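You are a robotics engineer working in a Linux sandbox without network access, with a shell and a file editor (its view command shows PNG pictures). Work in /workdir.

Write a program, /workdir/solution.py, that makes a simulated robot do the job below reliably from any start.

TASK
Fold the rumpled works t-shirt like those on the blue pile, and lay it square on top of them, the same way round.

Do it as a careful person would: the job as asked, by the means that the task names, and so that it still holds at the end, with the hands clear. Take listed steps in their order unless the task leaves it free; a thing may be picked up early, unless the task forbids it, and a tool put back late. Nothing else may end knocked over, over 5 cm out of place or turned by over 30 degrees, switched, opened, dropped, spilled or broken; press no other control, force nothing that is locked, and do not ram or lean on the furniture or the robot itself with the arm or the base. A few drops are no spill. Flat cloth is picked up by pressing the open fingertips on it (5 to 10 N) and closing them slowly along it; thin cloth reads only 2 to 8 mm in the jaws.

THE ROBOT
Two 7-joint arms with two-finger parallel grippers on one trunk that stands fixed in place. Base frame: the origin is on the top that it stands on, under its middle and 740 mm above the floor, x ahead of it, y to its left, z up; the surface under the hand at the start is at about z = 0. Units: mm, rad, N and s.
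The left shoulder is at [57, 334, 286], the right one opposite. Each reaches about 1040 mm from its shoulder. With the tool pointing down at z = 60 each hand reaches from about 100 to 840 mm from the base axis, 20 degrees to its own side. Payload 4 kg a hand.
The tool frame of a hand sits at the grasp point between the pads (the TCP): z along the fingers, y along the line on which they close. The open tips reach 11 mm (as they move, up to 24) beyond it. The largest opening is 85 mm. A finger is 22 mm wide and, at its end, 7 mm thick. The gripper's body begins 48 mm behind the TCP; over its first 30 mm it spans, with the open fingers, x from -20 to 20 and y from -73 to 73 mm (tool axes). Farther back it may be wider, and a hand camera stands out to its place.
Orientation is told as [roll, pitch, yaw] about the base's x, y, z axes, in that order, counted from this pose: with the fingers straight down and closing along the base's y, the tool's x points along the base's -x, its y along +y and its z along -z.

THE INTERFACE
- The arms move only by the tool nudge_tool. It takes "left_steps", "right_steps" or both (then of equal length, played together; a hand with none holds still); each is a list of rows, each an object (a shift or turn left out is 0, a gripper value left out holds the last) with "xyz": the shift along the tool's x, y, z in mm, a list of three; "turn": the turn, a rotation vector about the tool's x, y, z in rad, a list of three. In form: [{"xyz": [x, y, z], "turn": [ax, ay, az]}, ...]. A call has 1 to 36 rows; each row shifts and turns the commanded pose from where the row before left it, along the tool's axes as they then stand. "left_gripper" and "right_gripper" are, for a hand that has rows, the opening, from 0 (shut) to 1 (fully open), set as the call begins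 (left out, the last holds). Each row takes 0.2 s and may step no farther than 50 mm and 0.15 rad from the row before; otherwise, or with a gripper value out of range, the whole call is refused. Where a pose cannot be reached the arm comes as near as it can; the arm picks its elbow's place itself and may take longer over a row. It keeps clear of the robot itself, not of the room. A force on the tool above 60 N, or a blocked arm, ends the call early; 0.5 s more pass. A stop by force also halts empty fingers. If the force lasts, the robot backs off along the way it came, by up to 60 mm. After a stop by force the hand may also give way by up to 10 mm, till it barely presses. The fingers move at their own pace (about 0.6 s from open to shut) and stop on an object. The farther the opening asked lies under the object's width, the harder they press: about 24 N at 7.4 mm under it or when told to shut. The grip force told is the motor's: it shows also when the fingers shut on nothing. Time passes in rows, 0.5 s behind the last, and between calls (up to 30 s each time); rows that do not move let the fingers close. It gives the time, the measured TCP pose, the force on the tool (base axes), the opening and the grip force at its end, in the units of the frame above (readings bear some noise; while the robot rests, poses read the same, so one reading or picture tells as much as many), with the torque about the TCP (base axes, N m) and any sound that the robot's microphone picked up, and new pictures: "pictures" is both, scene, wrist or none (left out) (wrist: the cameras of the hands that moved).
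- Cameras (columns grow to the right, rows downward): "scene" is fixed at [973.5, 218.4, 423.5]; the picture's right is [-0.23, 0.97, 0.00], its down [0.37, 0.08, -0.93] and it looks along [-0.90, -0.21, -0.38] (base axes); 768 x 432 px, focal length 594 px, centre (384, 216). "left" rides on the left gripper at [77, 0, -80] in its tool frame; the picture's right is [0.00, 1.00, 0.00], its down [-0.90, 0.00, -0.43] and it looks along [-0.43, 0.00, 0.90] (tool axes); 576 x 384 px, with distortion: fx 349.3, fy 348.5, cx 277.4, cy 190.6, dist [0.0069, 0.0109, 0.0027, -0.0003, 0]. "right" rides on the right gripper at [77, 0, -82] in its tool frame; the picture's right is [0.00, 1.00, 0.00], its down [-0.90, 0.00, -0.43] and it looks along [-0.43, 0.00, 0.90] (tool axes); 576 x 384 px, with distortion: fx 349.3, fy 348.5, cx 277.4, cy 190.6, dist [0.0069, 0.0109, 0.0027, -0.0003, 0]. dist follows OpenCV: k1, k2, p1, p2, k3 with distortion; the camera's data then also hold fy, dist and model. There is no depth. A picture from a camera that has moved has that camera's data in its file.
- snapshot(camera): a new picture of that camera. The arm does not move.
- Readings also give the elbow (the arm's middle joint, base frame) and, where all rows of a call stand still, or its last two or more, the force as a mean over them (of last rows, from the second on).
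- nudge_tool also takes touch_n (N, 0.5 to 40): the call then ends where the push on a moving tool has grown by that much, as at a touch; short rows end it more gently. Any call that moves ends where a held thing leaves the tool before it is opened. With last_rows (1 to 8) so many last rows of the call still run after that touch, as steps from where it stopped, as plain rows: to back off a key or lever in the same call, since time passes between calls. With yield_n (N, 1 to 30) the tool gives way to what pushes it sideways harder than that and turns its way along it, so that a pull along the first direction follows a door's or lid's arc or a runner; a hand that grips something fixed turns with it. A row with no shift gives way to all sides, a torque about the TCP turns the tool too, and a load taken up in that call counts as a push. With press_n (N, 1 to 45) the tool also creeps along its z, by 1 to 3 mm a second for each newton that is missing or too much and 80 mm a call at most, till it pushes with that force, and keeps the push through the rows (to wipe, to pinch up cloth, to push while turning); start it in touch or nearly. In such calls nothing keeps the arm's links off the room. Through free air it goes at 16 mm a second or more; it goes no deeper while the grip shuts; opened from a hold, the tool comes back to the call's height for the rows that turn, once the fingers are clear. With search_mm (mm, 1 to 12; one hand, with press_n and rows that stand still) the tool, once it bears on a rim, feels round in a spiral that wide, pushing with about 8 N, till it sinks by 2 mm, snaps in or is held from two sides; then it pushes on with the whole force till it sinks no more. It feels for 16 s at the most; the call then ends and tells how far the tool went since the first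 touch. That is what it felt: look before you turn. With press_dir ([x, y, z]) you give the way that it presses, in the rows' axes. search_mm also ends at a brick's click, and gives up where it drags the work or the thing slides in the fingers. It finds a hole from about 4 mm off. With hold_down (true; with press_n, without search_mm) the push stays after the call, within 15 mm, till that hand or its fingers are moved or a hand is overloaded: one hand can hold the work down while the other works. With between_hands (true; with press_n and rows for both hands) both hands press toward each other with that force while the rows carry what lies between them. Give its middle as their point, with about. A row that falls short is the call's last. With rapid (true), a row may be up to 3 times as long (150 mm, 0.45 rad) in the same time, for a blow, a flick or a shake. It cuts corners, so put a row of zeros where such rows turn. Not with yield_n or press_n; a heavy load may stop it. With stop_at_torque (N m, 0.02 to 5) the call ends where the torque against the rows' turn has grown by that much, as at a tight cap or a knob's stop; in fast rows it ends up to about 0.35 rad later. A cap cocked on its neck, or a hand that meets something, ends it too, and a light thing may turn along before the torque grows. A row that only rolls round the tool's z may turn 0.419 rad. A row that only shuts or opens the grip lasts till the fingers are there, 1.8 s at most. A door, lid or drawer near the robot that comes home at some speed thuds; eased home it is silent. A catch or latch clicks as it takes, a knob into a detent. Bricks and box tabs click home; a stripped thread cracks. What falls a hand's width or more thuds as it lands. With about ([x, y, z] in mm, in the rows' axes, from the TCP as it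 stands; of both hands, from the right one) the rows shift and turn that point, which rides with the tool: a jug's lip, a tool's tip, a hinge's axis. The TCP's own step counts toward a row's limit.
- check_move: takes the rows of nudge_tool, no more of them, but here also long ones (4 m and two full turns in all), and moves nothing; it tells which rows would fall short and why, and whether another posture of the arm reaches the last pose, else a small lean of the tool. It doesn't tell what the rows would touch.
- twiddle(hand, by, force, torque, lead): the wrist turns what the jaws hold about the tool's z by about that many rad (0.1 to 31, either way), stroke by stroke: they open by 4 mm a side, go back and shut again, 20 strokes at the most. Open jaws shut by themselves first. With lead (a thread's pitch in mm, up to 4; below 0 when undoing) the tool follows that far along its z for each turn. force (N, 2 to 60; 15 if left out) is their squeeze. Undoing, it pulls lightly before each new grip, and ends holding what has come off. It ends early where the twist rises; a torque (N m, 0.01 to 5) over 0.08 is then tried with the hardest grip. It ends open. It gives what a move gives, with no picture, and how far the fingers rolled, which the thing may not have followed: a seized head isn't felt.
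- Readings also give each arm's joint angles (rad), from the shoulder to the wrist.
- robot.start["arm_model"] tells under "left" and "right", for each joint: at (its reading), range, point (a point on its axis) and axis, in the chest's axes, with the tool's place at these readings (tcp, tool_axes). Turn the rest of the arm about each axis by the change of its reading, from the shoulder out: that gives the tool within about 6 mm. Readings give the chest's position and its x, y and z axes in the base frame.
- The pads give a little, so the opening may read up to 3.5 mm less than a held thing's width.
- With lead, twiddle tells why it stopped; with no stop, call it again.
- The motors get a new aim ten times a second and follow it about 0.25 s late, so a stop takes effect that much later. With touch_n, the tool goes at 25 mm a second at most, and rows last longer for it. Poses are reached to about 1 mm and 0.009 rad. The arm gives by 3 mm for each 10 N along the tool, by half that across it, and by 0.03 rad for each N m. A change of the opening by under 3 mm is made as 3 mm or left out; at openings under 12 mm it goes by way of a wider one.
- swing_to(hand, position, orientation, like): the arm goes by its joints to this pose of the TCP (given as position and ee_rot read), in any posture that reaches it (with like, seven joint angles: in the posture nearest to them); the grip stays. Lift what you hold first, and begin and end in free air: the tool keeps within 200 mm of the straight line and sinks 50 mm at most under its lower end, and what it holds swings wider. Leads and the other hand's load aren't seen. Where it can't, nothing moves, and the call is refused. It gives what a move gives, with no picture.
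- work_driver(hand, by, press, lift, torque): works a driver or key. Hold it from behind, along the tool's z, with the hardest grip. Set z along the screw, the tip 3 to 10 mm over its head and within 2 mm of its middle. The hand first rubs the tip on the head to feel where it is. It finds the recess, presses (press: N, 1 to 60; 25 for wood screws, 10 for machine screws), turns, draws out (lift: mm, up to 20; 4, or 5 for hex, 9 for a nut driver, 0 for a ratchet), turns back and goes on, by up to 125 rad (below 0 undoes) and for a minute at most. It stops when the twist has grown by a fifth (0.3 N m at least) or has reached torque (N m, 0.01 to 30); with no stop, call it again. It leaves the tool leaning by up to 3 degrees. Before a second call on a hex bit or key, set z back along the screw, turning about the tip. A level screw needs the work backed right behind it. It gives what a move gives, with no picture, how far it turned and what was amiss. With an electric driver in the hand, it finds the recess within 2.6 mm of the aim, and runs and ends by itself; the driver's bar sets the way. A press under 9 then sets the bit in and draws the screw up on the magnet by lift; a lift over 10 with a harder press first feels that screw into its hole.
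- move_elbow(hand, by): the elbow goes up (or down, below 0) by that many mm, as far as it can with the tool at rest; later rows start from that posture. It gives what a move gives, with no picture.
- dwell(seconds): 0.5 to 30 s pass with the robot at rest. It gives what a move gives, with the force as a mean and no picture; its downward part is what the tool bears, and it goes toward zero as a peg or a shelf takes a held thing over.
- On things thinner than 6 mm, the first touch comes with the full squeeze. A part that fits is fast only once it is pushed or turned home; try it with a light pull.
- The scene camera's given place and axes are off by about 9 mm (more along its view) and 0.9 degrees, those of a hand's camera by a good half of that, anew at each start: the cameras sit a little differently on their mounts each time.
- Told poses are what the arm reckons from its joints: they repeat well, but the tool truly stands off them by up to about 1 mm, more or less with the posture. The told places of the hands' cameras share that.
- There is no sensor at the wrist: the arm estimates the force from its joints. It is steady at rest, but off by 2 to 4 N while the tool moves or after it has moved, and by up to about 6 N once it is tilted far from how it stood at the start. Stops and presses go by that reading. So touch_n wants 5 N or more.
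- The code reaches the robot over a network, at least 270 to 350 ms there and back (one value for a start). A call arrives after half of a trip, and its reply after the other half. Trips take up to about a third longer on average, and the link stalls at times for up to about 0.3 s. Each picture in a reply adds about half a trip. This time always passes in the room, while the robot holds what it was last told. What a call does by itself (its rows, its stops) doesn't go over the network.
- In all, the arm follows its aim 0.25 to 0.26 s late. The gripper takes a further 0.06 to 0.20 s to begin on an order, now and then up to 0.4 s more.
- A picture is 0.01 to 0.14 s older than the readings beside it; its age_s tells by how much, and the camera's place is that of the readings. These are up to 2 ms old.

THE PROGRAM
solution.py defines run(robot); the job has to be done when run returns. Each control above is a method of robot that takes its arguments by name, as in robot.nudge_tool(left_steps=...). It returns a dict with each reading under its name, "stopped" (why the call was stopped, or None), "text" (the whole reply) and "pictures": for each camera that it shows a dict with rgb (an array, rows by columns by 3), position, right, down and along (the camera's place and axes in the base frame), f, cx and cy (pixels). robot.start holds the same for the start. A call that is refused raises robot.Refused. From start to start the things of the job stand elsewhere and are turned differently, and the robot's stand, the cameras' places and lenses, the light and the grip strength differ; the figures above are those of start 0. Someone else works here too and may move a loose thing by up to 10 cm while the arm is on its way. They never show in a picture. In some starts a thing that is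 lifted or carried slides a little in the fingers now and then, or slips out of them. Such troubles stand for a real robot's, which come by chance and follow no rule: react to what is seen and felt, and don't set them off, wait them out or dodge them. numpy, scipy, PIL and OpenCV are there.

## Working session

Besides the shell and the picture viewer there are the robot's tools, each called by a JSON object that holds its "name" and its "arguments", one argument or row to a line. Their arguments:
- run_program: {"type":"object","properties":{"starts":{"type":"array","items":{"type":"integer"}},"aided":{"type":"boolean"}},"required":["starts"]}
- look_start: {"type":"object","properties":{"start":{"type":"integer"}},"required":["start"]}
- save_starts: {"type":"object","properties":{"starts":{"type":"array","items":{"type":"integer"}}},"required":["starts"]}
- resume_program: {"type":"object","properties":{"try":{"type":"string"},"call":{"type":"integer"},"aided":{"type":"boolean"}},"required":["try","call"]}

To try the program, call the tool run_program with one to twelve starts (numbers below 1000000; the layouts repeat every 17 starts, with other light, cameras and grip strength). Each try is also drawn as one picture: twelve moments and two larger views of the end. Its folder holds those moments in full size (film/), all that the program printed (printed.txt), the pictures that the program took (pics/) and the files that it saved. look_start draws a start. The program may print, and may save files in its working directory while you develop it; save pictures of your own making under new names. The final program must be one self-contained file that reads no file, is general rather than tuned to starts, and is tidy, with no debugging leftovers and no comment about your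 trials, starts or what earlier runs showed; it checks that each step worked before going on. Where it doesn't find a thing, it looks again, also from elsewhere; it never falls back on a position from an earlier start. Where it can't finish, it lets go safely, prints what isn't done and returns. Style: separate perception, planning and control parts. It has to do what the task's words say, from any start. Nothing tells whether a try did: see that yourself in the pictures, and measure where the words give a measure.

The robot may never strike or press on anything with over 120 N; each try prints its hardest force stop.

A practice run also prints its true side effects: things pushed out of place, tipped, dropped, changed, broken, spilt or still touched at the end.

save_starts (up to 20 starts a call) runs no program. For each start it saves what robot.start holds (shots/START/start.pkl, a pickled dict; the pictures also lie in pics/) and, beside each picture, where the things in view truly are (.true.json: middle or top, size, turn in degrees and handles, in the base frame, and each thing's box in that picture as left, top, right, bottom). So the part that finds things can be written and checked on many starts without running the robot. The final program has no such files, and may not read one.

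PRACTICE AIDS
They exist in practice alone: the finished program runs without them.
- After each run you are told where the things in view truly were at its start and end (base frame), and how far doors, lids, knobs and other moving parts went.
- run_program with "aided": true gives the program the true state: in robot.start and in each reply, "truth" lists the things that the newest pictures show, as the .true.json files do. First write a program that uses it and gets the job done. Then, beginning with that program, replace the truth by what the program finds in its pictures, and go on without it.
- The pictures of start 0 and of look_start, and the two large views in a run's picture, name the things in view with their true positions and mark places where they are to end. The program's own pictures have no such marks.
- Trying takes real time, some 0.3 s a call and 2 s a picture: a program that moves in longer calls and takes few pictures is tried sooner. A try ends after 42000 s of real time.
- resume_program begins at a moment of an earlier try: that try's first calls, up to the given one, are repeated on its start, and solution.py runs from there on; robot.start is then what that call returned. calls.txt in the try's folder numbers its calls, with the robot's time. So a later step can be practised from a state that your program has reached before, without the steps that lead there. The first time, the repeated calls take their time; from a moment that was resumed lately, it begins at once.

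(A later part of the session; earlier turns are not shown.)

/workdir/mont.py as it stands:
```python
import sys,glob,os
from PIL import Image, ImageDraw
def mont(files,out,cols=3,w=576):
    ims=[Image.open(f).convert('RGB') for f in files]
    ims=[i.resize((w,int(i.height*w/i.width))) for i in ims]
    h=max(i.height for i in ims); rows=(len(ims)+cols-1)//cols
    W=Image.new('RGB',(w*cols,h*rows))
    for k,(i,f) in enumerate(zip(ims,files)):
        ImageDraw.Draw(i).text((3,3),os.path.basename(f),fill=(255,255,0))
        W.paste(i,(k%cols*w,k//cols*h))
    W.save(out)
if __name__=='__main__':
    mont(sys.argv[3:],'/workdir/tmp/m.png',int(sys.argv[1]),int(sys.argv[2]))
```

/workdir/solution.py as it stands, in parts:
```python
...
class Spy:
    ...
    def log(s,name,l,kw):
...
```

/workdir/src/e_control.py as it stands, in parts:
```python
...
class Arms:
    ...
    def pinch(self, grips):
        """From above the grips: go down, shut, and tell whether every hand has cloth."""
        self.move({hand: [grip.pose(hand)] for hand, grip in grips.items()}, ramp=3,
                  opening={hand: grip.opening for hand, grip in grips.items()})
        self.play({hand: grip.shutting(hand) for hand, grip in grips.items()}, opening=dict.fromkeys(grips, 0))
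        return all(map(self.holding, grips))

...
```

View /workdir/runs/014_start0/film.png

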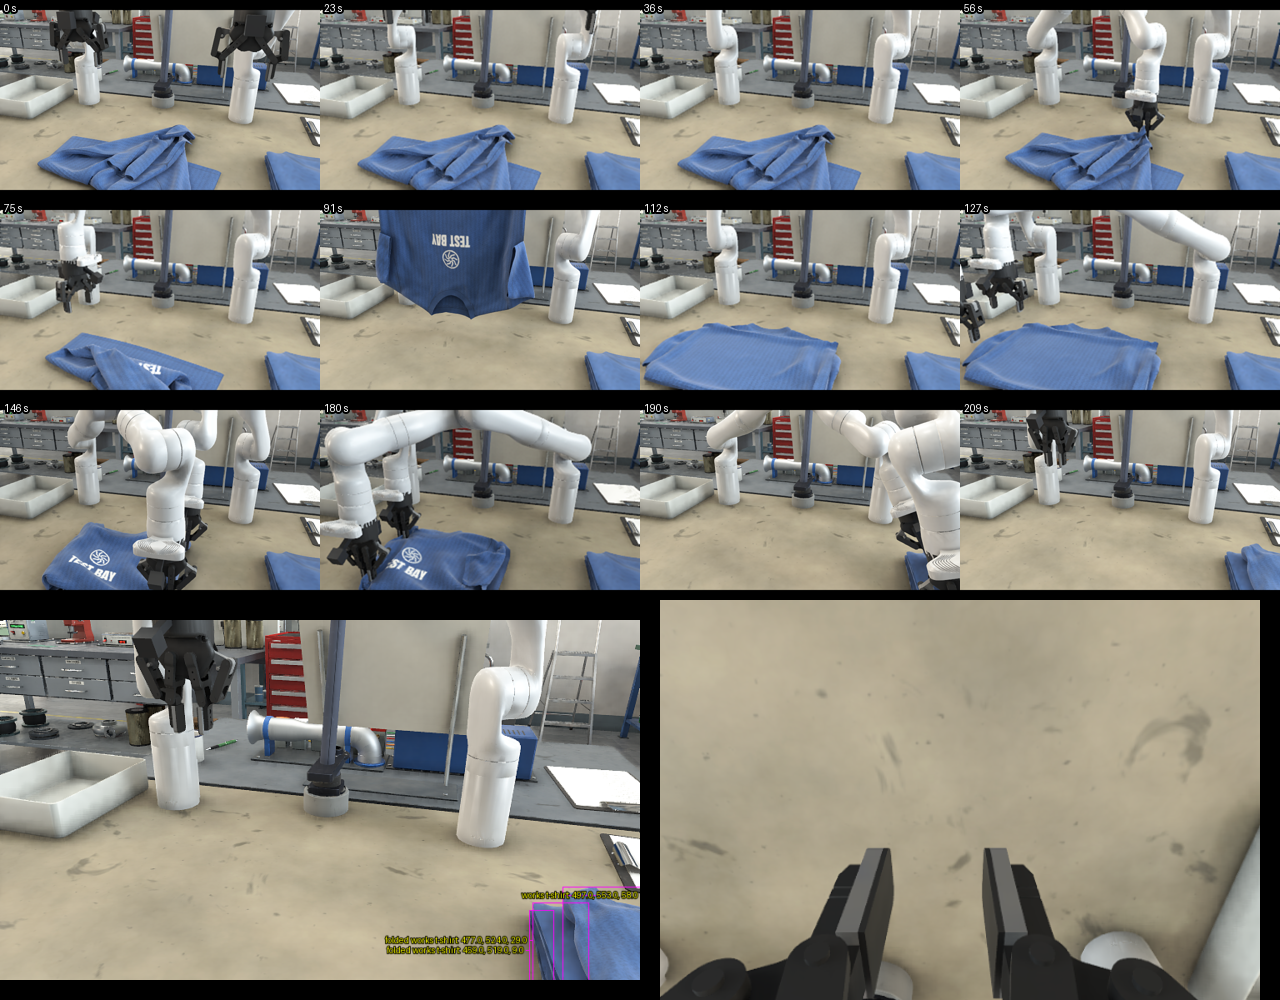

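```bash
cd /workdir && for k in 0 13; do echo == $k; grep -v "^  " runs/014_start$k/log.txt | awk '{print $1,$2,$3,$4}' | sed -n 13,60p | paste - - - ; done; for k in 1 3 4 5 6 7 8 12; do ls -l --time-style=full-iso runs/014_start$k/printed.txt runs/014_start$k/log.txt | awk '{print $5,$7,$9}'; tail -3 runs/014_start$k/printed.txt | cut -c1-300; done; for k in runs/009_*; do ls $k | grep -q calls || (echo $k; grep -v "^  " $k/log.txt | tail -2 | cut -c1-200); done
```

```text
== 0
12 fold_in_half.look.travel[0] t=43.6 08:59:17	13 fold_in_half.look.travel[0] t=44.8 08:59:21	14 fold_in_half.look.travel.move[2] t=46.0 08:59:25
15 fold_in_half.take.travel[0] t=49.5 08:59:33	16 fold_in_half.take.travel.move[2] t=50.8 08:59:38	17 fold_in_half.take.pinch.move[6] t=53.0 09:00:20
18 fold_in_half.take.pinch[4] t=56.5 09:07:56	19 fold_in_half.carry.move[10] t=59.3 09:13:37	20 fold_in_half.release[6] t=61.8 09:17:55
21 fold_in_half.look.travel[0] t=62.9 09:19:39	22 fold_in_half.look.travel[0] t=66.0 09:19:47	23 fold_in_half.look.travel.move[2] t=67.6 09:19:54
24 fold_in_half.take.travel[0] t=75.1 09:20:11	25 fold_in_half.take.travel[0] t=79.1 09:20:21	26 fold_in_half.take.travel.move[2] t=80.4 09:20:26
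27 fold_in_half.take.pinch.move[5] t=82.6 09:21:08	28 fold_in_half.take.pinch[4] t=85.3 09:25:09	29 fold_in_half.lay.carry.move[25] t=91.1 09:31:12
30 fold_in_half.lay.carry.move[24] t=97.0 09:36:23	31 fold_in_half.lay.release[6] t=99.8 09:38:47	32 turn_first_side.look.travel[0] t=104.0 09:38:57
33 turn_first_side.look.travel[0] t=112.2 09:39:16	34 turn_first_side.look.travel.move[2] t=114.1 09:39:22	35 turn_first_side.take.travel[0] t=119.7 09:39:35
36 turn_first_side.take.travel[0] t=126.6 09:39:52	37 turn_first_side.take.travel.move[2] t=127.9 09:39:57	38 turn_first_side.take.pinch.move[5] t=130.1 09:40:43
39 turn_first_side.take.pinch[4] t=134.9 09:47:39	40 turn_first_side.lay.carry.move[22] t=140.1 09:54:54	41 turn_first_side.lay.carry.move[23] t=145.8 10:01:18
42 turn_first_side.lay.release[6] t=148.4 10:04:38	43 lay_on_pile.look.travel[0] t=153.0 10:05:04	44 lay_on_pile.look.travel[0] t=156.8 10:05:13
45 lay_on_pile.look.travel.move[2] t=158.5 10:05:20	46 lay_on_pile.take.travel[0] t=164.1 10:05:35	47 lay_on_pile.take.travel[0] t=169.7 10:05:44
48 lay_on_pile.take.travel.move[2] t=170.9 10:05:48	49 lay_on_pile.take.pinch.move[5] t=173.2 10:06:38	50 lay_on_pile.take.pinch[4] t=179.7 10:15:42
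51 lay_on_pile.lay.carry.move[22] t=184.9 10:21:21	52 lay_on_pile.lay.carry.move[20] t=189.9 10:23:59	53 lay_on_pile.lay.release[6] t=193.3 10:25:07
54 inspect.travel[0] t=196.7 10:25:13	55 inspect.travel.move[2] t=197.9 10:25:15	56 inspect.travel[0] t=201.4 10:25:21
57 inspect.travel.move[2] t=204.0 10:25:27	58 travel[0] t=207.0 10:25:32	59 travel.move[2] t=208.2 10:25:35
== 13
12 fold_in_half.take.travel[0] t=45.9 08:59:48	13 fold_in_half.take.travel.move[2] t=47.0 08:59:53	14 fold_in_half.take.pinch.move[6] t=49.3 09:00:33
15 fold_in_half.take.pinch[4] t=52.7 09:07:20	16 fold_in_half.carry.move[10] t=55.5 09:12:10	17 fold_in_half.release[6] t=57.9 09:15:21
18 fold_in_half.look.travel[0] t=59.0 09:16:51	19 fold_in_half.look.travel[0] t=61.9 09:17:01	20 fold_in_half.look.travel.move[2] t=63.7 09:17:07
21 fold_in_half.take.travel[0] t=72.7 09:17:23	22 fold_in_half.take.travel[0] t=77.2 09:17:35	23 fold_in_half.take.travel.move[2] t=78.4 09:17:40
24 fold_in_half.take.pinch.move[5] t=80.5 09:18:17	25 fold_in_half.take.pinch[4] t=83.5 09:22:02	26 fold_in_half.lay.carry.move[25] t=89.3 09:28:03
27 fold_in_half.lay.carry.move[24] t=95.0 09:32:01	28 fold_in_half.lay.release[6] t=97.7 09:33:35	29 turn_first_side.look.travel[0] t=102.3 09:33:46
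30 turn_first_side.look.travel[0] t=110.5 09:33:58	31 turn_first_side.look.travel.move[2] t=112.5 09:34:04	32 turn_first_side.take.travel[0] t=118.3 09:34:14
33 turn_first_side.take.travel.move[19] t=124.0 09:34:24	34 turn_first_side.take.travel.move[2] t=126.0 09:34:29	35 turn_first_side.take.pinch.move[5] t=128.2 09:34:57
36 turn_first_side.take.pinch[4] t=132.2 09:39:34	37 turn_first_side.lay.carry.move[22] t=137.4 09:44:26	38 turn_first_side.lay.carry.move[23] t=143.0 09:50:18
39 turn_first_side.lay.release[6] t=145.7 09:53:13	40 lay_on_pile.look.travel[0] t=151.5 09:54:17	41 lay_on_pile.look.travel[0] t=155.1 09:54:26
42 lay_on_pile.look.travel.move[2] t=156.9 09:54:32	43 lay_on_pile.take.travel[0] t=162.9 09:54:47	44 lay_on_pile.take.travel[0] t=168.3 09:55:01
45 lay_on_pile.take.travel.move[2] t=169.4 09:55:06	46 lay_on_pile.take.pinch.move[5] t=171.9 09:56:22	47 lay_on_pile.take.pinch[4] t=174.9 10:00:38
48 lay_on_pile.lay.carry.move[22] t=180.1 10:06:07	49 lay_on_pile.lay.carry.move[20] t=185.2 10:10:46	50 lay_on_pile.lay.release[6] t=188.5 10:13:12
51 inspect.travel[0] t=191.2 10:13:18	52 inspect.travel.move[2] t=192.4 10:13:20	53 inspect.travel[0] t=196.2 10:13:30
54 inspect.travel.move[2] t=198.8 10:13:40	55 travel[0] t=201.8 10:13:47	56 travel.move[2] t=203.1 10:13:51
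3618 09:01:22.144362415 runs/014_start1/log.txt
0 08:58:10.220142630 runs/014_start1/printed.txt
13562 10:07:16.591292554 runs/014_start3/log.txt
0 08:57:14.744270531 runs/014_start3/printed.txt
10489 09:44:34.514503981 runs/014_start4/log.txt
0 08:57:15.478973816 runs/014_start4/printed.txt
4459 09:00:14.967996067 runs/014_start5/log.txt
0 08:57:13.709464731 runs/014_start5/printed.txt
9656 09:43:45.953074817 runs/014_start6/log.txt
0 08:58:14.416975512 runs/014_start6/printed.txt
3662 09:00:12.699409654 runs/014_start7/log.txt
0 08:57:13.899815127 runs/014_start7/printed.txt
13582 10:09:10.756733071 runs/014_start8/log.txt
0 08:58:08.816606586 runs/014_start8/printed.txt
8795 09:43:22.422500940 runs/014_start12/log.txt
0 08:57:14.289355885 runs/014_start12/printed.txt
runs/009_start2
15 side over t=69.3 07:02:09  | l [372, 147, 130] F2 w67.9 g0 | r [584, 138, 136] F0 w49.9 g0
16 side down t=71.4 07:02:34  | l [372, 146, 22] F3 w68.5 g0 | r [584, 138, 26] F4 w49.9 g1
runs/009_start3
29 carry over t=122.3 07:29:00  | l [623, 120, 135] F0 w60.5 g0 | r [600, -68, 132] F1 w60.5 g0
30 carry down t=124.5 07:29:41  | l [624, 119, 32] F11 w61.1 g3 | r [601, -68, 27] F8 w60.9 g2
```

```bash
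cd /workdir && for k in 0 9 13 16; do f=$(ls runs/014_start$k/pics/*_left.png | tail -1); echo $f; done > tmp/l.txt; python3 mont.py 2 640 $(cat tmp/l.txt); grep -h "panel" runs/014_start{0,9,13,16}/log.txt
```

```text
      panel z30 deg 0.8 collar 304 fold 663 len 358 left 653 right 377 w 276 neck 513 logo [546. 516.] full 0.95 True
      panel z30 deg 0.9 collar 305 fold 663 len 358 left 653 right 377 w 276 neck 512 logo [546.1 516.1] full 0.95 True
      panel z30 deg 0.8 collar 304 fold 662 len 358 left 653 right 377 w 276 neck 514 logo [545.5 516.8] full 0.95 True
      panel z30 deg 0.7 collar 304 fold 662 len 358 left 654 right 378 w 276 neck 515 logo [545.1 517.1] full 0.94 True
      panel z30 deg 0.8 collar 304 fold 662 len 358 left 654 right 376 w 278 neck 513 logo [545.6 516.1] full 0.95 True
      panel z8 deg 0.4 collar 250 fold 607 len 357 left 179 right -296 w 476 neck -60 logo None full 0.85 True
      panel z30 deg 0.7 collar 303 fold 662 len 358 left 654 right 378 w 276 neck 516 logo [545.1 517.2] full 0.95 True
      panel z12 deg 2.7 collar 270 fold 598 len 328 left 156 right -205 w 360 neck -16 logo [503.3 -96.8] full 0.87 True
      panel z30 deg -8.8 collar 206 fold 582 len 376 left 760 right 473 w 287 neck 635 logo [468.1 604.8] full 0.88 True
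      panel z44 deg -8.8 collar 206 fold 575 len 369 left 757 right 475 w 282 neck 634 logo [463.9 604.6] full 0.88 True
      panel z30 deg 0.9 collar 207 fold 563 len 356 left 656 right 378 w 278 neck 516 logo [445.4 518.4] full 0.94 True
      panel z30 deg 0.9 collar 207 fold 563 len 356 left 656 right 380 w 276 neck 517 logo [445.7 518. ] full 0.94 True
      panel z30 deg 1.0 collar 207 fold 564 len 356 left 655 right 379 w 276 neck 517 logo [446.4 518.1] full 0.94 True
      panel z30 deg 0.9 collar 207 fold 563 len 356 left 656 right 380 w 276 neck 518 logo [446.2 518.3] full 0.94 True
      panel z30 deg 1.0 collar 207 fold 564 len 356 left 655 right 379 w 276 neck 515 logo [446.2 517.6] full 0.94 True
      panel z8 deg 0.8 collar 228 fold 588 len 360 left 172 right -299 w 471 neck -64 logo None full 0.84 True
      panel z30 deg 0.9 collar 207 fold 563 len 356 left 656 right 380 w 276 neck 517 logo [446.1 518.3] full 0.94 True
      panel z12 deg 3.0 collar 231 fold 561 len 330 left 151 right -210 w 361 neck -101 logo [ 462.2 -105.9] full 0.87 True
      panel z30 deg -8.2 collar 112 fold 488 len 376 left 741 right 456 w 285 neck 617 logo [371.7 587.5] full 0.88 True
      panel z44 deg -8.4 collar 114 fold 480 len 367 left 739 right 459 w 280 neck 621 logo [367.3 587.7] full 0.89 True
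      panel z30 deg 0.6 collar 252 fold 610 len 358 left 608 right 330 w 278 neck 468 logo [493.1 469.9] full 0.95 True
      panel z30 deg 0.6 collar 252 fold 610 len 358 left 608 right 330 w 278 neck 468 logo [493.2 470.1] full 0.95 True
      panel z30 deg 0.6 collar 252 fold 610 len 358 left 608 right 330 w 278 neck 469 logo [493.3 470. ] full 0.95 True
      panel z30 deg 0.5 collar 252 fold 610 len 358 left 609 right 331 w 278 neck 468 logo [493.  470.2] full 0.95 True
      panel z8 deg 0.7 collar 238 fold 602 len 364 left 171 right -299 w 470 neck -65 logo None full 0.84 True
      panel z30 deg 0.5 collar 252 fold 610 len 358 left 607 right 331 w 276 neck 468 logo [492.9 470.3] full 0.95 True
      panel z12 deg -3.7 collar 264 fold 604 len 340 left 205 right -154 w 359 neck -31 logo [496.5 -38.8] full 0.86 True
      panel z30 deg -8.3 collar 169 fold 547 len 378 left 718 right 413 w 305 neck 573 logo [433.9 548.2] full 0.85 True
      panel z44 deg -8.5 collar 169 fold 539 len 370 left 715 right 418 w 298 neck 577 logo [428.  549.1] full 0.85 True
      panel z30 deg 0.9 collar 252 fold 612 len 360 left 555 right 279 w 276 neck 415 logo [493.4 417.8] full 0.94 True
      panel z30 deg 0.9 collar 252 fold 612 len 360 left 555 right 279 w 276 neck 416 logo [493.6 417.6] full 0.94 True
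      panel z30 deg 0.9 collar 252 fold 612 len 360 left 555 right 279 w 276 neck 416 logo [493.5 417.9] full 0.94 True
      panel z30 deg 0.9 collar 251 fold 611 len 360 left 556 right 279 w 276 neck 415 logo [493.  418.3] full 0.94 True
      panel z30 deg 0.8 collar 251 fold 611 len 360 left 558 right 280 w 278 neck 416 logo [492.7 419. ] full 0.94 True
      panel z8 deg 0.7 collar 248 fold 607 len 358 left 181 right -289 w 470 neck -54 logo None full 0.85 True
      panel z30 deg 0.9 collar 251 fold 611 len 360 left 556 right 279 w 277 neck 416 logo [493.2 418.2] full 0.94 True
      panel z12 deg 4.8 collar 258 fold 587 len 329 left 167 right -182 w 349 neck -63 logo [487.7 -74.2] full 0.85 True
      panel z30 deg -9.1 collar 165 fold 543 len 379 left 667 right 372 w 295 neck 532 logo [434.5 500.9] full 0.86 True
      panel z44 deg -9.2 collar 166 fold 536 len 370 left 663 right 375 w 288 neck 531 logo [429.5 500.5] full 0.86 True
```

View /workdir/tmp/m.png

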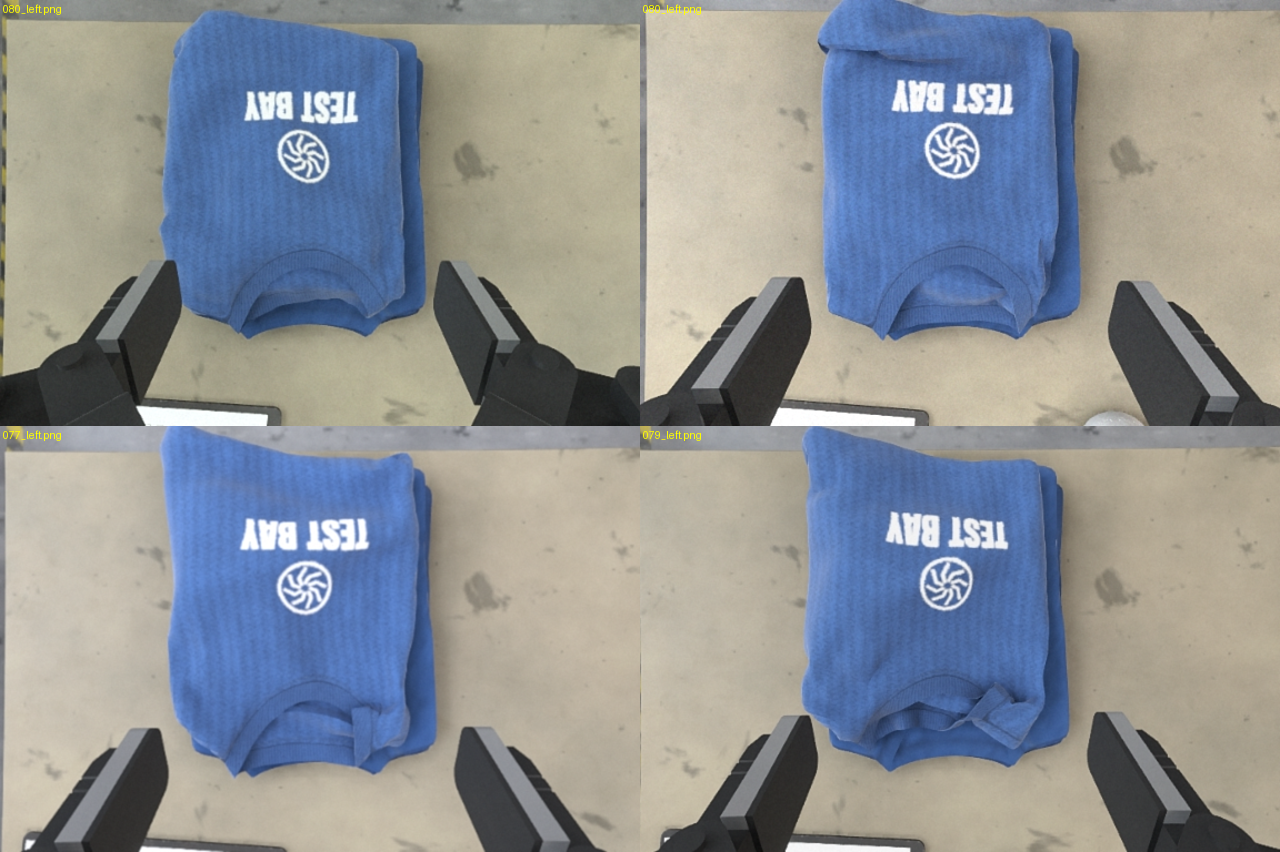

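```bash
cd /workdir && stat -c '%n %y %z' runs/014_start{1,3,4,5,6,7,8,12} runs/014_start{1,3,4}/solution.py runs/014_start{1,3}/pics | cut -c1-120; python3 - <<'E'
import glob,re
rows=[]
for f in sorted(glob.glob('runs/0*/log.txt')):
    prev=None
    for l in open(f):
        m=re.match(r'(\d+) (.*?) t=([\d.]+) (\d\d):(\d\d):(\d\d)',l)
        if not m: continue
        t=float(m[3]); w=int(m[4])*3600+int(m[5])*60+int(m[6])
        if prev: rows.append(((w-prev[1])%86400,round(t-prev[0],1),f.split('/')[1],m[1],m[2][-28:]))
        prev=t,w
for r in sorted(rows,reverse=True)[:14]: print(r)
print()
import collections
d=collections.defaultdict(list)
for r in rows:
    if 'shut' in r[4] or 'pinch[' in r[4] or 'close' in r[4] or r[4].endswith('pinch'):
        if r[2][:3] in('009','014','008'): d[r[2][:3],r[4]].append((r[1],r[0]))
for k,v in d.items(): print(k,v)
E
grep -n -A14 "def pinch" exp9.py
```

```text
runs/014_start1 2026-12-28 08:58:10.558386559 +0000 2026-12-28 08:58:10.558386559 +0000
runs/014_start3 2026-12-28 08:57:15.094384219 +0000 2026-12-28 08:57:15.094384219 +0000
runs/014_start4 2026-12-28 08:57:15.782384248 +0000 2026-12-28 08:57:15.782384248 +0000
runs/014_start5 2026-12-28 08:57:14.034384174 +0000 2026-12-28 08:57:14.034384174 +0000
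runs/014_start6 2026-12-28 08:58:14.750386735 +0000 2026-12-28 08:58:14.750386735 +0000
runs/014_start7 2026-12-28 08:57:14.226384183 +0000 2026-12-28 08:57:14.226384183 +0000
runs/014_start8 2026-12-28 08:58:09.146386499 +0000 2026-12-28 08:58:09.146386499 +0000
runs/014_start12 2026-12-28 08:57:14.618384199 +0000 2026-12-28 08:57:14.618384199 +0000
runs/014_start1/solution.py 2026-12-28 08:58:09.652827134 +0000 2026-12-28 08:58:09.652827134 +0000
runs/014_start3/solution.py 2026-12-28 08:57:14.167773188 +0000 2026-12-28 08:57:14.167773188 +0000
runs/014_start4/solution.py 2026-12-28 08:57:14.930071384 +0000 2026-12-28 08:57:14.930071384 +0000
runs/014_start1/pics 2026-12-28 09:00:18.234969993 +0000 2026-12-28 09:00:18.234969993 +0000
runs/014_start3/pics 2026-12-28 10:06:25.448173923 +0000 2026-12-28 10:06:25.448173923 +0000
(557, 3.7, '014_start16', '15', 'fold_in_half.take.pinch[4]')
(544, 6.5, '014_start0', '50', 'lay_on_pile.take.pinch[4]')
(540, 3.9, '014_start3', '18', 'fold_in_half.take.pinch[4]')
(537, 6.4, '014_start8', '42', 'urn_first_side.take.pinch[4]')
(514, 6.5, '014_start4', '31', 'fold_in_half.take.pinch[4]')
(499, 3.2, '014_start6', '15', 'fold_in_half.take.pinch[4]')
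(490, 3.4, '014_start12', '15', 'fold_in_half.take.pinch[4]')
(480, 6.4, '014_start12', '25', 'fold_in_half.take.pinch[4]')
(475, 5.3, '014_start16', '40', 'irst_side.lay.carry.move[22]')
(472, 3.2, '014_start8', '18', 'fold_in_half.take.pinch[4]')
(465, 3.7, '014_start9', '15', 'fold_in_half.take.pinch[4]')
(459, 5.3, '014_start3', '43', 'irst_side.lay.carry.move[22]')
(457, 5.8, '014_start16', '41', 'irst_side.lay.carry.move[23]')
(456, 3.5, '014_start0', '18', 'fold_in_half.take.pinch[4]')

('014', 'fold_in_half.take.pinch[4]') [(3.5, 456), (2.7, 241), (3.4, 490), (6.4, 480), (3.4, 407), (3.0, 225), (3.7, 557), (2.8, 263), (3.9, 540), (3.2, 305), (3.1, 451), (6.5, 514), (3.2, 499), (2.8, 257), (3.2, 472), (3.0, 275), (3.7, 465), (3.1, 244)]
('014', 'urn_first_side.take.pinch[4]') [(4.8, 416), (4.0, 277), (3.9, 355), (3.0, 278), (6.4, 537), (3.1, 209)]
('014', 'lay_on_pile.take.pinch[4]') [(6.5, 544), (3.0, 256), (3.7, 365), (2.5, 248)]
16:def pinch(b,G,yaw,op,plies,tag,pref={}):
17-    """G: hand -> xy"""
18-    th=(plies-2)*0.9
19-    P={h:table_pose(h,G[h],yaw[h],ext(op[h])+0.7+th,pref.get(h,0)) for h in G}
20-    b.go(**{h:[(free(h,P[h][0]+Z*230,yaw[h]) if h not in pref else (P[h][0]+Z*230,P[h][1])) if b.cmd[h][0][2]>300 else (P[h][0]+Z*110,P[h][1]),(P[h][0]+Z*110,P[h][1])] for h in G},**FAST,**{h+'_gripper':op[h]/85 for h in G},pictures='wrist',tag=tag+' over')
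21-    b.go(**{h:P[h] for h in G},acc=16,tag=tag+' down')
22-    b.play({h:[(P[h][0]+Z*(22.3-ext(op[h]))*i/3,P[h][1]) for i in range(4)] for h in G},**{h+'_gripper':0 for h in G},tag=tag+' grip')
23-    return {h:b.cmd[h][0].copy() for h in G}
24-def letgo(b,away,op=0.35,top=90):
25-    P=dict(b.cmd)
26-    b.play({h:[P[h]]*2+[(P[h][0]+np.array(away)*f+Z*z,P[h][1]) for f,z in ((0.5,4),(1,15),(1.2,45),(1.2,top))] for h in HANDS},left_gripper=op,right_gripper=op,tag='release')
27-def run(robot):
28-    import contextlib,traceback
29-    with open('log.txt','w',buffering=1) as f, contextlib.redirect_stdout(f):
30-        try: job(robot)
```

```bash
cd /workdir && python3 - <<'E'
import glob,re,collections
d=collections.defaultdict(list)
for f in sorted(glob.glob('runs/00[789]*/log.txt')+glob.glob('runs/014*/log.txt')):
    prev=None
    for l in open(f):
        m=re.match(r'(\d+) (.*?) t=([\d.]+) (\d\d):(\d\d):(\d\d)',l)
        if not m: continue
        t=float(m[3]); w=int(m[4])*3600+int(m[5])*60+int(m[6])
        if prev and ('grip' in m[2] or 'pinch[' in m[2]):
            d[f.split('/')[1][:3],m[2][:20]].append('%.1f/%d(%s)'%(t-prev[0],((w-prev[1])%86400)/(t-prev[0]),','.join(re.findall(r' w([\d.]+)',l))))
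        prev=t,w
for k,v in d.items(): print(k,*v)
E
grep -h -A1 "pinch\[4\]" runs/014_start{0,8,4,12}/log.txt | grep -v "^--" | sed 's/ e\[[^]]*\] q[-0-9,]*//g' | cut -c1-170
```

```text
('009', 'grip') 3.2/49(51.2,8.3) 3.2/49(51.1,7.9) 3.5/49(51.2,9.6) 3.5/49(51.1,9.1) 3.1/52(51.3,8.4) 2.6/46(51.2,7.2) 3.7/51(51.1,8.1) 2.9/45(51.2,7.1) 2.9/44(51.3,7.5) 3.0/52(51.3,8.4) 2.6/45(51.3,8.8) 3.5/50(51.3,8.1)
('009', 'hem grip') 2.6/52(3.8,3.8) 2.4/50(4.0,3.6) 3.2/51(4.8,4.0) 3.1/52(4.3,3.6) 2.9/47(4.8,3.3) 2.0/54(4.0,3.6) 2.8/51(3.7,4.0) 6.5/58(4.0,4.0) 3.2/56(4.3,3.5) 2.9/49(4.5,3.3) 3.1/58(4.0,4.0) 6.9/60(3.9,3.9)
('009', 'side grip') 2.7/48(3.5,5.1) 4.0/96(5.2,3.2) 6.5/52(5.2,7.2) 3.2/58(0.0,5.3) 2.4/53(3.6,3.6) 2.2/51(2.0,3.6) 2.9/55(5.7,4.0) 6.5/47(1.7,4.9) 3.3/51(5.7,3.6) 3.0/49(4.4,3.3) 3.1/49(3.3,4.5)
('009', 'roll grip') 6.4/46(2.6,8.3) 6.4/70(6.8,7.9) 7.0/53(4.8,9.2) 2.7/44(2.4,8.4) 2.0/49(4.5,5.7) 6.9/57(4.4,5.2) 6.4/49(3.6,7.1) 2.6/49(4.9,7.2) 2.8/64(6.3,6.9) 2.0/67(3.3,2.4) 3.0/46(2.4,6.9)
('009', 'carry grip') 6.5/55(7.0,4.5) 6.5/68(4.9,6.5) 4.0/88(7.2,6.4) 6.5/53(5.5,7.2) 2.9/47(6.3,6.9) 3.3/67(4.0,4.4) 3.8/56(4.1,4.3) 4.5/58(4.8,4.5) 4.2/49(6.4,5.3) 3.8/54(6.3,4.8)
('014', 'fold_in_half.take.pi') 3.5/130(85.1,8.3) 2.7/89(3.5,3.8) 3.4/144(85.1,7.6) 6.4/74(3.3,5.3) 3.4/119(85.1,8.5) 3.0/75(3.9,3.7) 3.7/150(85.2,8.0) 2.8/93(3.6,3.6) 3.9/138(85.3,7.6) 3.2/95(4.4,3.6) 3.1/145(85.2,8.4) 6.5/79(5.2,2.4) 3.2/155(85.2,8.1) 2.8/91(3.6,3.6) 3.2/147(85.1,7.9) 3.0/91(4.4,4.4) 3.7/125(85.2,8.1) 3.1/78(3.6,3.9)
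('014', 'turn_first_side.take') 4.8/86(5.1,4.5) 4.0/69(4.8,2.8) 3.9/91(4.8,3.2) 3.0/92(5.2,3.1) 6.4/83(5.9,4.4) 3.1/67(4.8,3.3)
('014', 'lay_on_pile.take.pin') 6.5/83(6.7,6.4) 3.0/85(7.6,5.3) 3.7/98(7.6,2.8) 2.5/99(6.3,4.5)
18 fold_in_half.take.pinch[4] t=56.5 09:07:56  | l [343, 522, 564] F-2 w85.1 | r [286, 135, 32] F2 w8.3
19 fold_in_half.carry.move[10] t=59.3 09:13:37  | l [343, 522, 564] F-2 w85.1 | r [573, 98, 122] F-1 w8.0
28 fold_in_half.take.pinch[4] t=85.3 09:25:09  | l [446, 246, 27] F7 w3.5 | r [353, -197, 26] F8 w3.8
      OFF left [ 2.8 -1.3  3.7] 0.7 deg [442.8 247.  -15.   78.4   0.    0. ]
39 turn_first_side.take.pinch[4] t=134.9 09:47:39  | l [382, -298, 30] F5 w5.1 | r [583, -278, 30] F8 w4.5
      OFF left [ 1.3 -1.8  4.7] 0.4 deg [ 380.4 -295.7  -13.2  180.4    0.     0. ]
50 lay_on_pile.take.pinch[4] t=179.7 10:15:42  | l [574, -162, 35] F7 w6.7 | r [372, -181, 31] F8 w6.4
      OFF left [ 2.2 -1.5  6.6] 0.3 deg [ 571.3 -160.1   -9.6  182.7    0.     0. ]
18 fold_in_half.take.pinch[4] t=56.4 09:09:21  | l [342, 424, 564] F-1 w85.1 | r [301, -1, 32] F2 w7.9
19 fold_in_half.carry.move[10] t=59.2 09:14:33  | l [342, 424, 564] F-1 w85.1 | r [588, 29, 123] F0 w7.9
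31 fold_in_half.take.pinch[4] t=90.2 09:26:59  | l [431, 144, 26] F7 w4.4 | r [443, -309, 26] F5 w4.4
      OFF left [ 1.7 -1.2  3. ] 0.5 deg [429.1 145.6 -15.   91.5   0.    0. ]
42 turn_first_side.take.pinch[4] t=139.7 09:51:16  | l [371, -287, 28] F4 w5.9 | r [578, -274, 29] F5 w4.4
      OFF left [ 1.4 -0.7  3. ] 0.2 deg [ 370.  -286.   -13.2  180.     0.     0. ]
18 fold_in_half.take.pinch[4] t=57.6 09:07:54  | l [279, 374, 566] F0 w85.2 | r [139, -47, 32] F6 w8.4
19 fold_in_half.carry.move[10] t=60.4 09:13:17  | l [279, 374, 566] F0 w85.2 | r [429, -23, 123] F1 w8.0
31 fold_in_half.take.pinch[4] t=98.5 09:30:16  | l [272, 95, 26] F8 w5.2 | r [267, -364, 28] F9 w2.4
      OFF left [ 1.4 -1.3  2.8] 0.5 deg [270.4  96.6 -15.   89.7   0.    0. ]
15 fold_in_half.take.pinch[4] t=53.1 09:08:02  | l [293, 475, 564] F0 w85.1 | r [148, 42, 32] F2 w7.6
16 fold_in_half.carry.move[10] t=56.1 09:14:08  | l [293, 475, 564] F0 w85.1 | r [421, 140, 123] F-1 w7.6
25 fold_in_half.take.pinch[4] t=87.7 09:29:06  | l [238, 215, 28] F10 w3.3 | r [361, -224, 26] F8 w5.3
      OFF left [ 0.4 -0.3  3. ] 0.3 deg [235.4 223.7 -11.9 105.4   0.   14. ]
```

```bash
cd /workdir && python3 - <<'E'
import glob,re,collections,numpy as np
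R=collections.defaultdict(list)
for f in sorted(glob.glob('runs/0*/log.txt')):
    prev=None
    for l in open(f):
        m=re.match(r'(\d+) (.*?) t=([\d.]+) (\d\d):(\d\d):(\d\d)',l)
        if not m: continue
        t=float(m[3]); w=int(m[4])*3600+int(m[5])*60+int(m[6])
        if prev and t>prev[0] and (w-prev[1])/(t-prev[0])>12 and w-prev[1]>50 and not re.search('down|pinch.move|travel|over|look',m[2]): R[f.split('/')[1][:3]].append((prev[1],w,(w-prev[1])/(t-prev[0])))
        prev=t,w
for r,v in R.items():
    v=np.array(v); out=[]
    for T in np.arange(v[:,0].min()+60,v[:,1].max(),300):
        a=v[(v[:,0]<=T)&(v[:,1]>T)]
        if len(a): out.append('%d:%d'%(len(a),np.median(a[:,2])))
    print(r,'%02d:%02d'%(v[0,0]//3600,v[0,0]%3600//60),*out)
E
nproc; uptime
```

```text
009 06:40 12:49 12:31 12:51 12:49 12:37 10:54 8:57 11:45 11:43 10:50 9:50 9:75 7:66 2:51 1:19
014 09:00 5:138 9:144 9:116 8:104 2:87 9:79 9:59 9:54 8:54 6:85 6:83 5:76 6:75 4:53 3:66 3:65 2:63 1:21
2
 10:29:45 up  5:25,  0 users,  load average: 0.00, 0.00, 0.00
```

```bash
cd /workdir && ls runs/014_start0/pics/*.png | xargs -n1 basename | tr '\n' ' '; grep -c . runs/014_start0/calls.txt; for k in 0 9 13 16 3 8; do ls runs/014_start$k/pics/*_scene.png | wc -l; done
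```

```text
000_left.png 000_right.png 000_scene.png 005_left.png 005_right.png 006_left.png 006_right.png 008_left.png 008_right.png 009_left.png 009_right.png 012_left.png 016_left.png 016_right.png 020_left.png 020_right.png 023_right.png 032_left.png 032_right.png 037_left.png 037_right.png 041_scene.png 042_scene.png 048_left.png 048_right.png 053_left.png 053_right.png 057_scene.png 058_scene.png 063_left.png 063_right.png 067_left.png 067_right.png 071_scene.png 072_scene.png 078_left.png 080_left.png 081_scene.png 60
8
8
8
8
5
5
```

```bash
cd /workdir && for k in 0 9 13 16 3 8; do ls runs/014_start$k/pics/*_right.png | tail -4 | sed -n '1p;3p'; done > tmp/l.txt; python3 view.py "170,680,-420,280" 1.7 10 4 $(cat tmp/l.txt); grep -h "panel z\(8\|12\)" runs/014_start{3,8,4,6,12}/log.txt
```

```text
      panel z8 deg 0.2 collar 241 fold 599 len 358 left 166 right -310 w 476 neck -83 logo None full 0.86 True
      panel z12 deg 2.5 collar 250 fold 588 len 337 left 158 right -207 w 365 neck -65 logo [486.6 -85.9] full 0.87 True
      panel z8 deg 0.0 collar 242 fold 604 len 362 left 178 right -288 w 466 neck -56 logo None full 0.87 True
      panel z12 deg 1.8 collar 258 fold 599 len 341 left 161 right -192 w 353 neck -10 logo [496.4 -82.6] full 0.87 True
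      panel z8 deg -0.5 collar 224 fold 592 len 368 left 163 right -317 w 480 neck -72 logo None full 0.80 True
      panel z8 deg 0.6 collar 240 fold 604 len 364 left 156 right -320 w 476 neck -84 logo None full 0.86 True
      panel z8 deg 0.5 collar 234 fold 599 len 365 left 175 right -297 w 472 neck -60 logo None full 0.84 True
```

View /workdir/tmp/m.png

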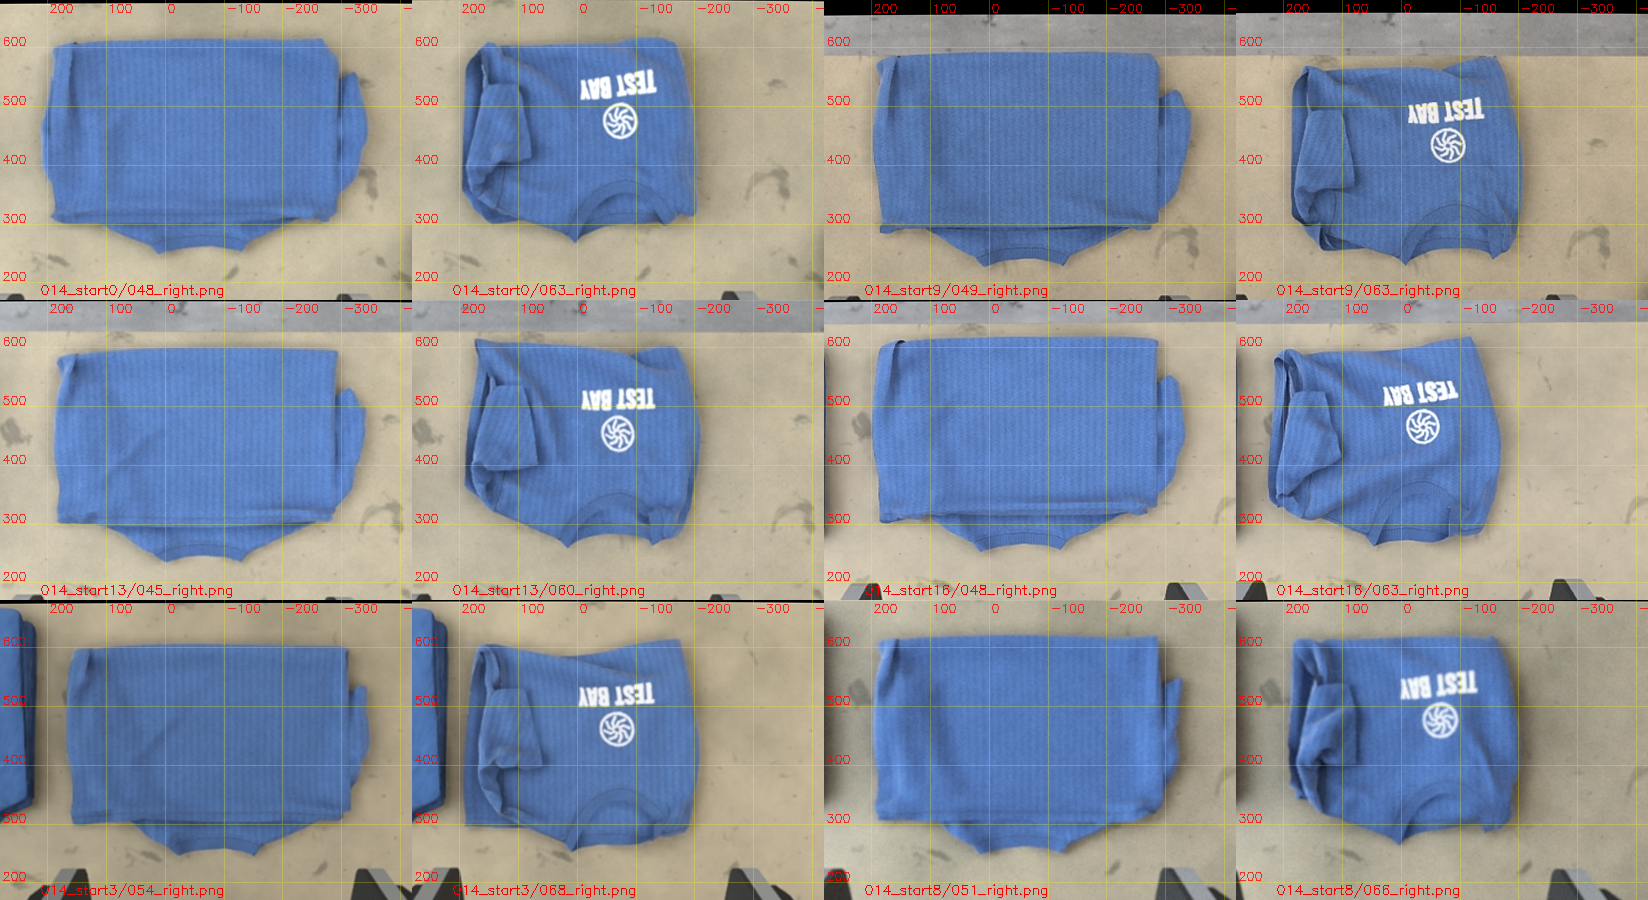

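```bash
cd /workdir && for k in 0 13 16; do ls runs/014_start$k/pics/*_scene.png | sed -n '4,7p'; done > tmp/l.txt; python3 mont.py 4 440 $(cat tmp/l.txt); cp tmp/m.png tmp/m1.png; for k in 0 9 13 16 3 8; do ls runs/014_start$k/pics/*_right.png | tail -2 | head -1; done > tmp/l.txt; python3 view.py "200,640,-230,250" 0.85 12 3 $(cat tmp/l.txt)
```

```text
(no output)
```

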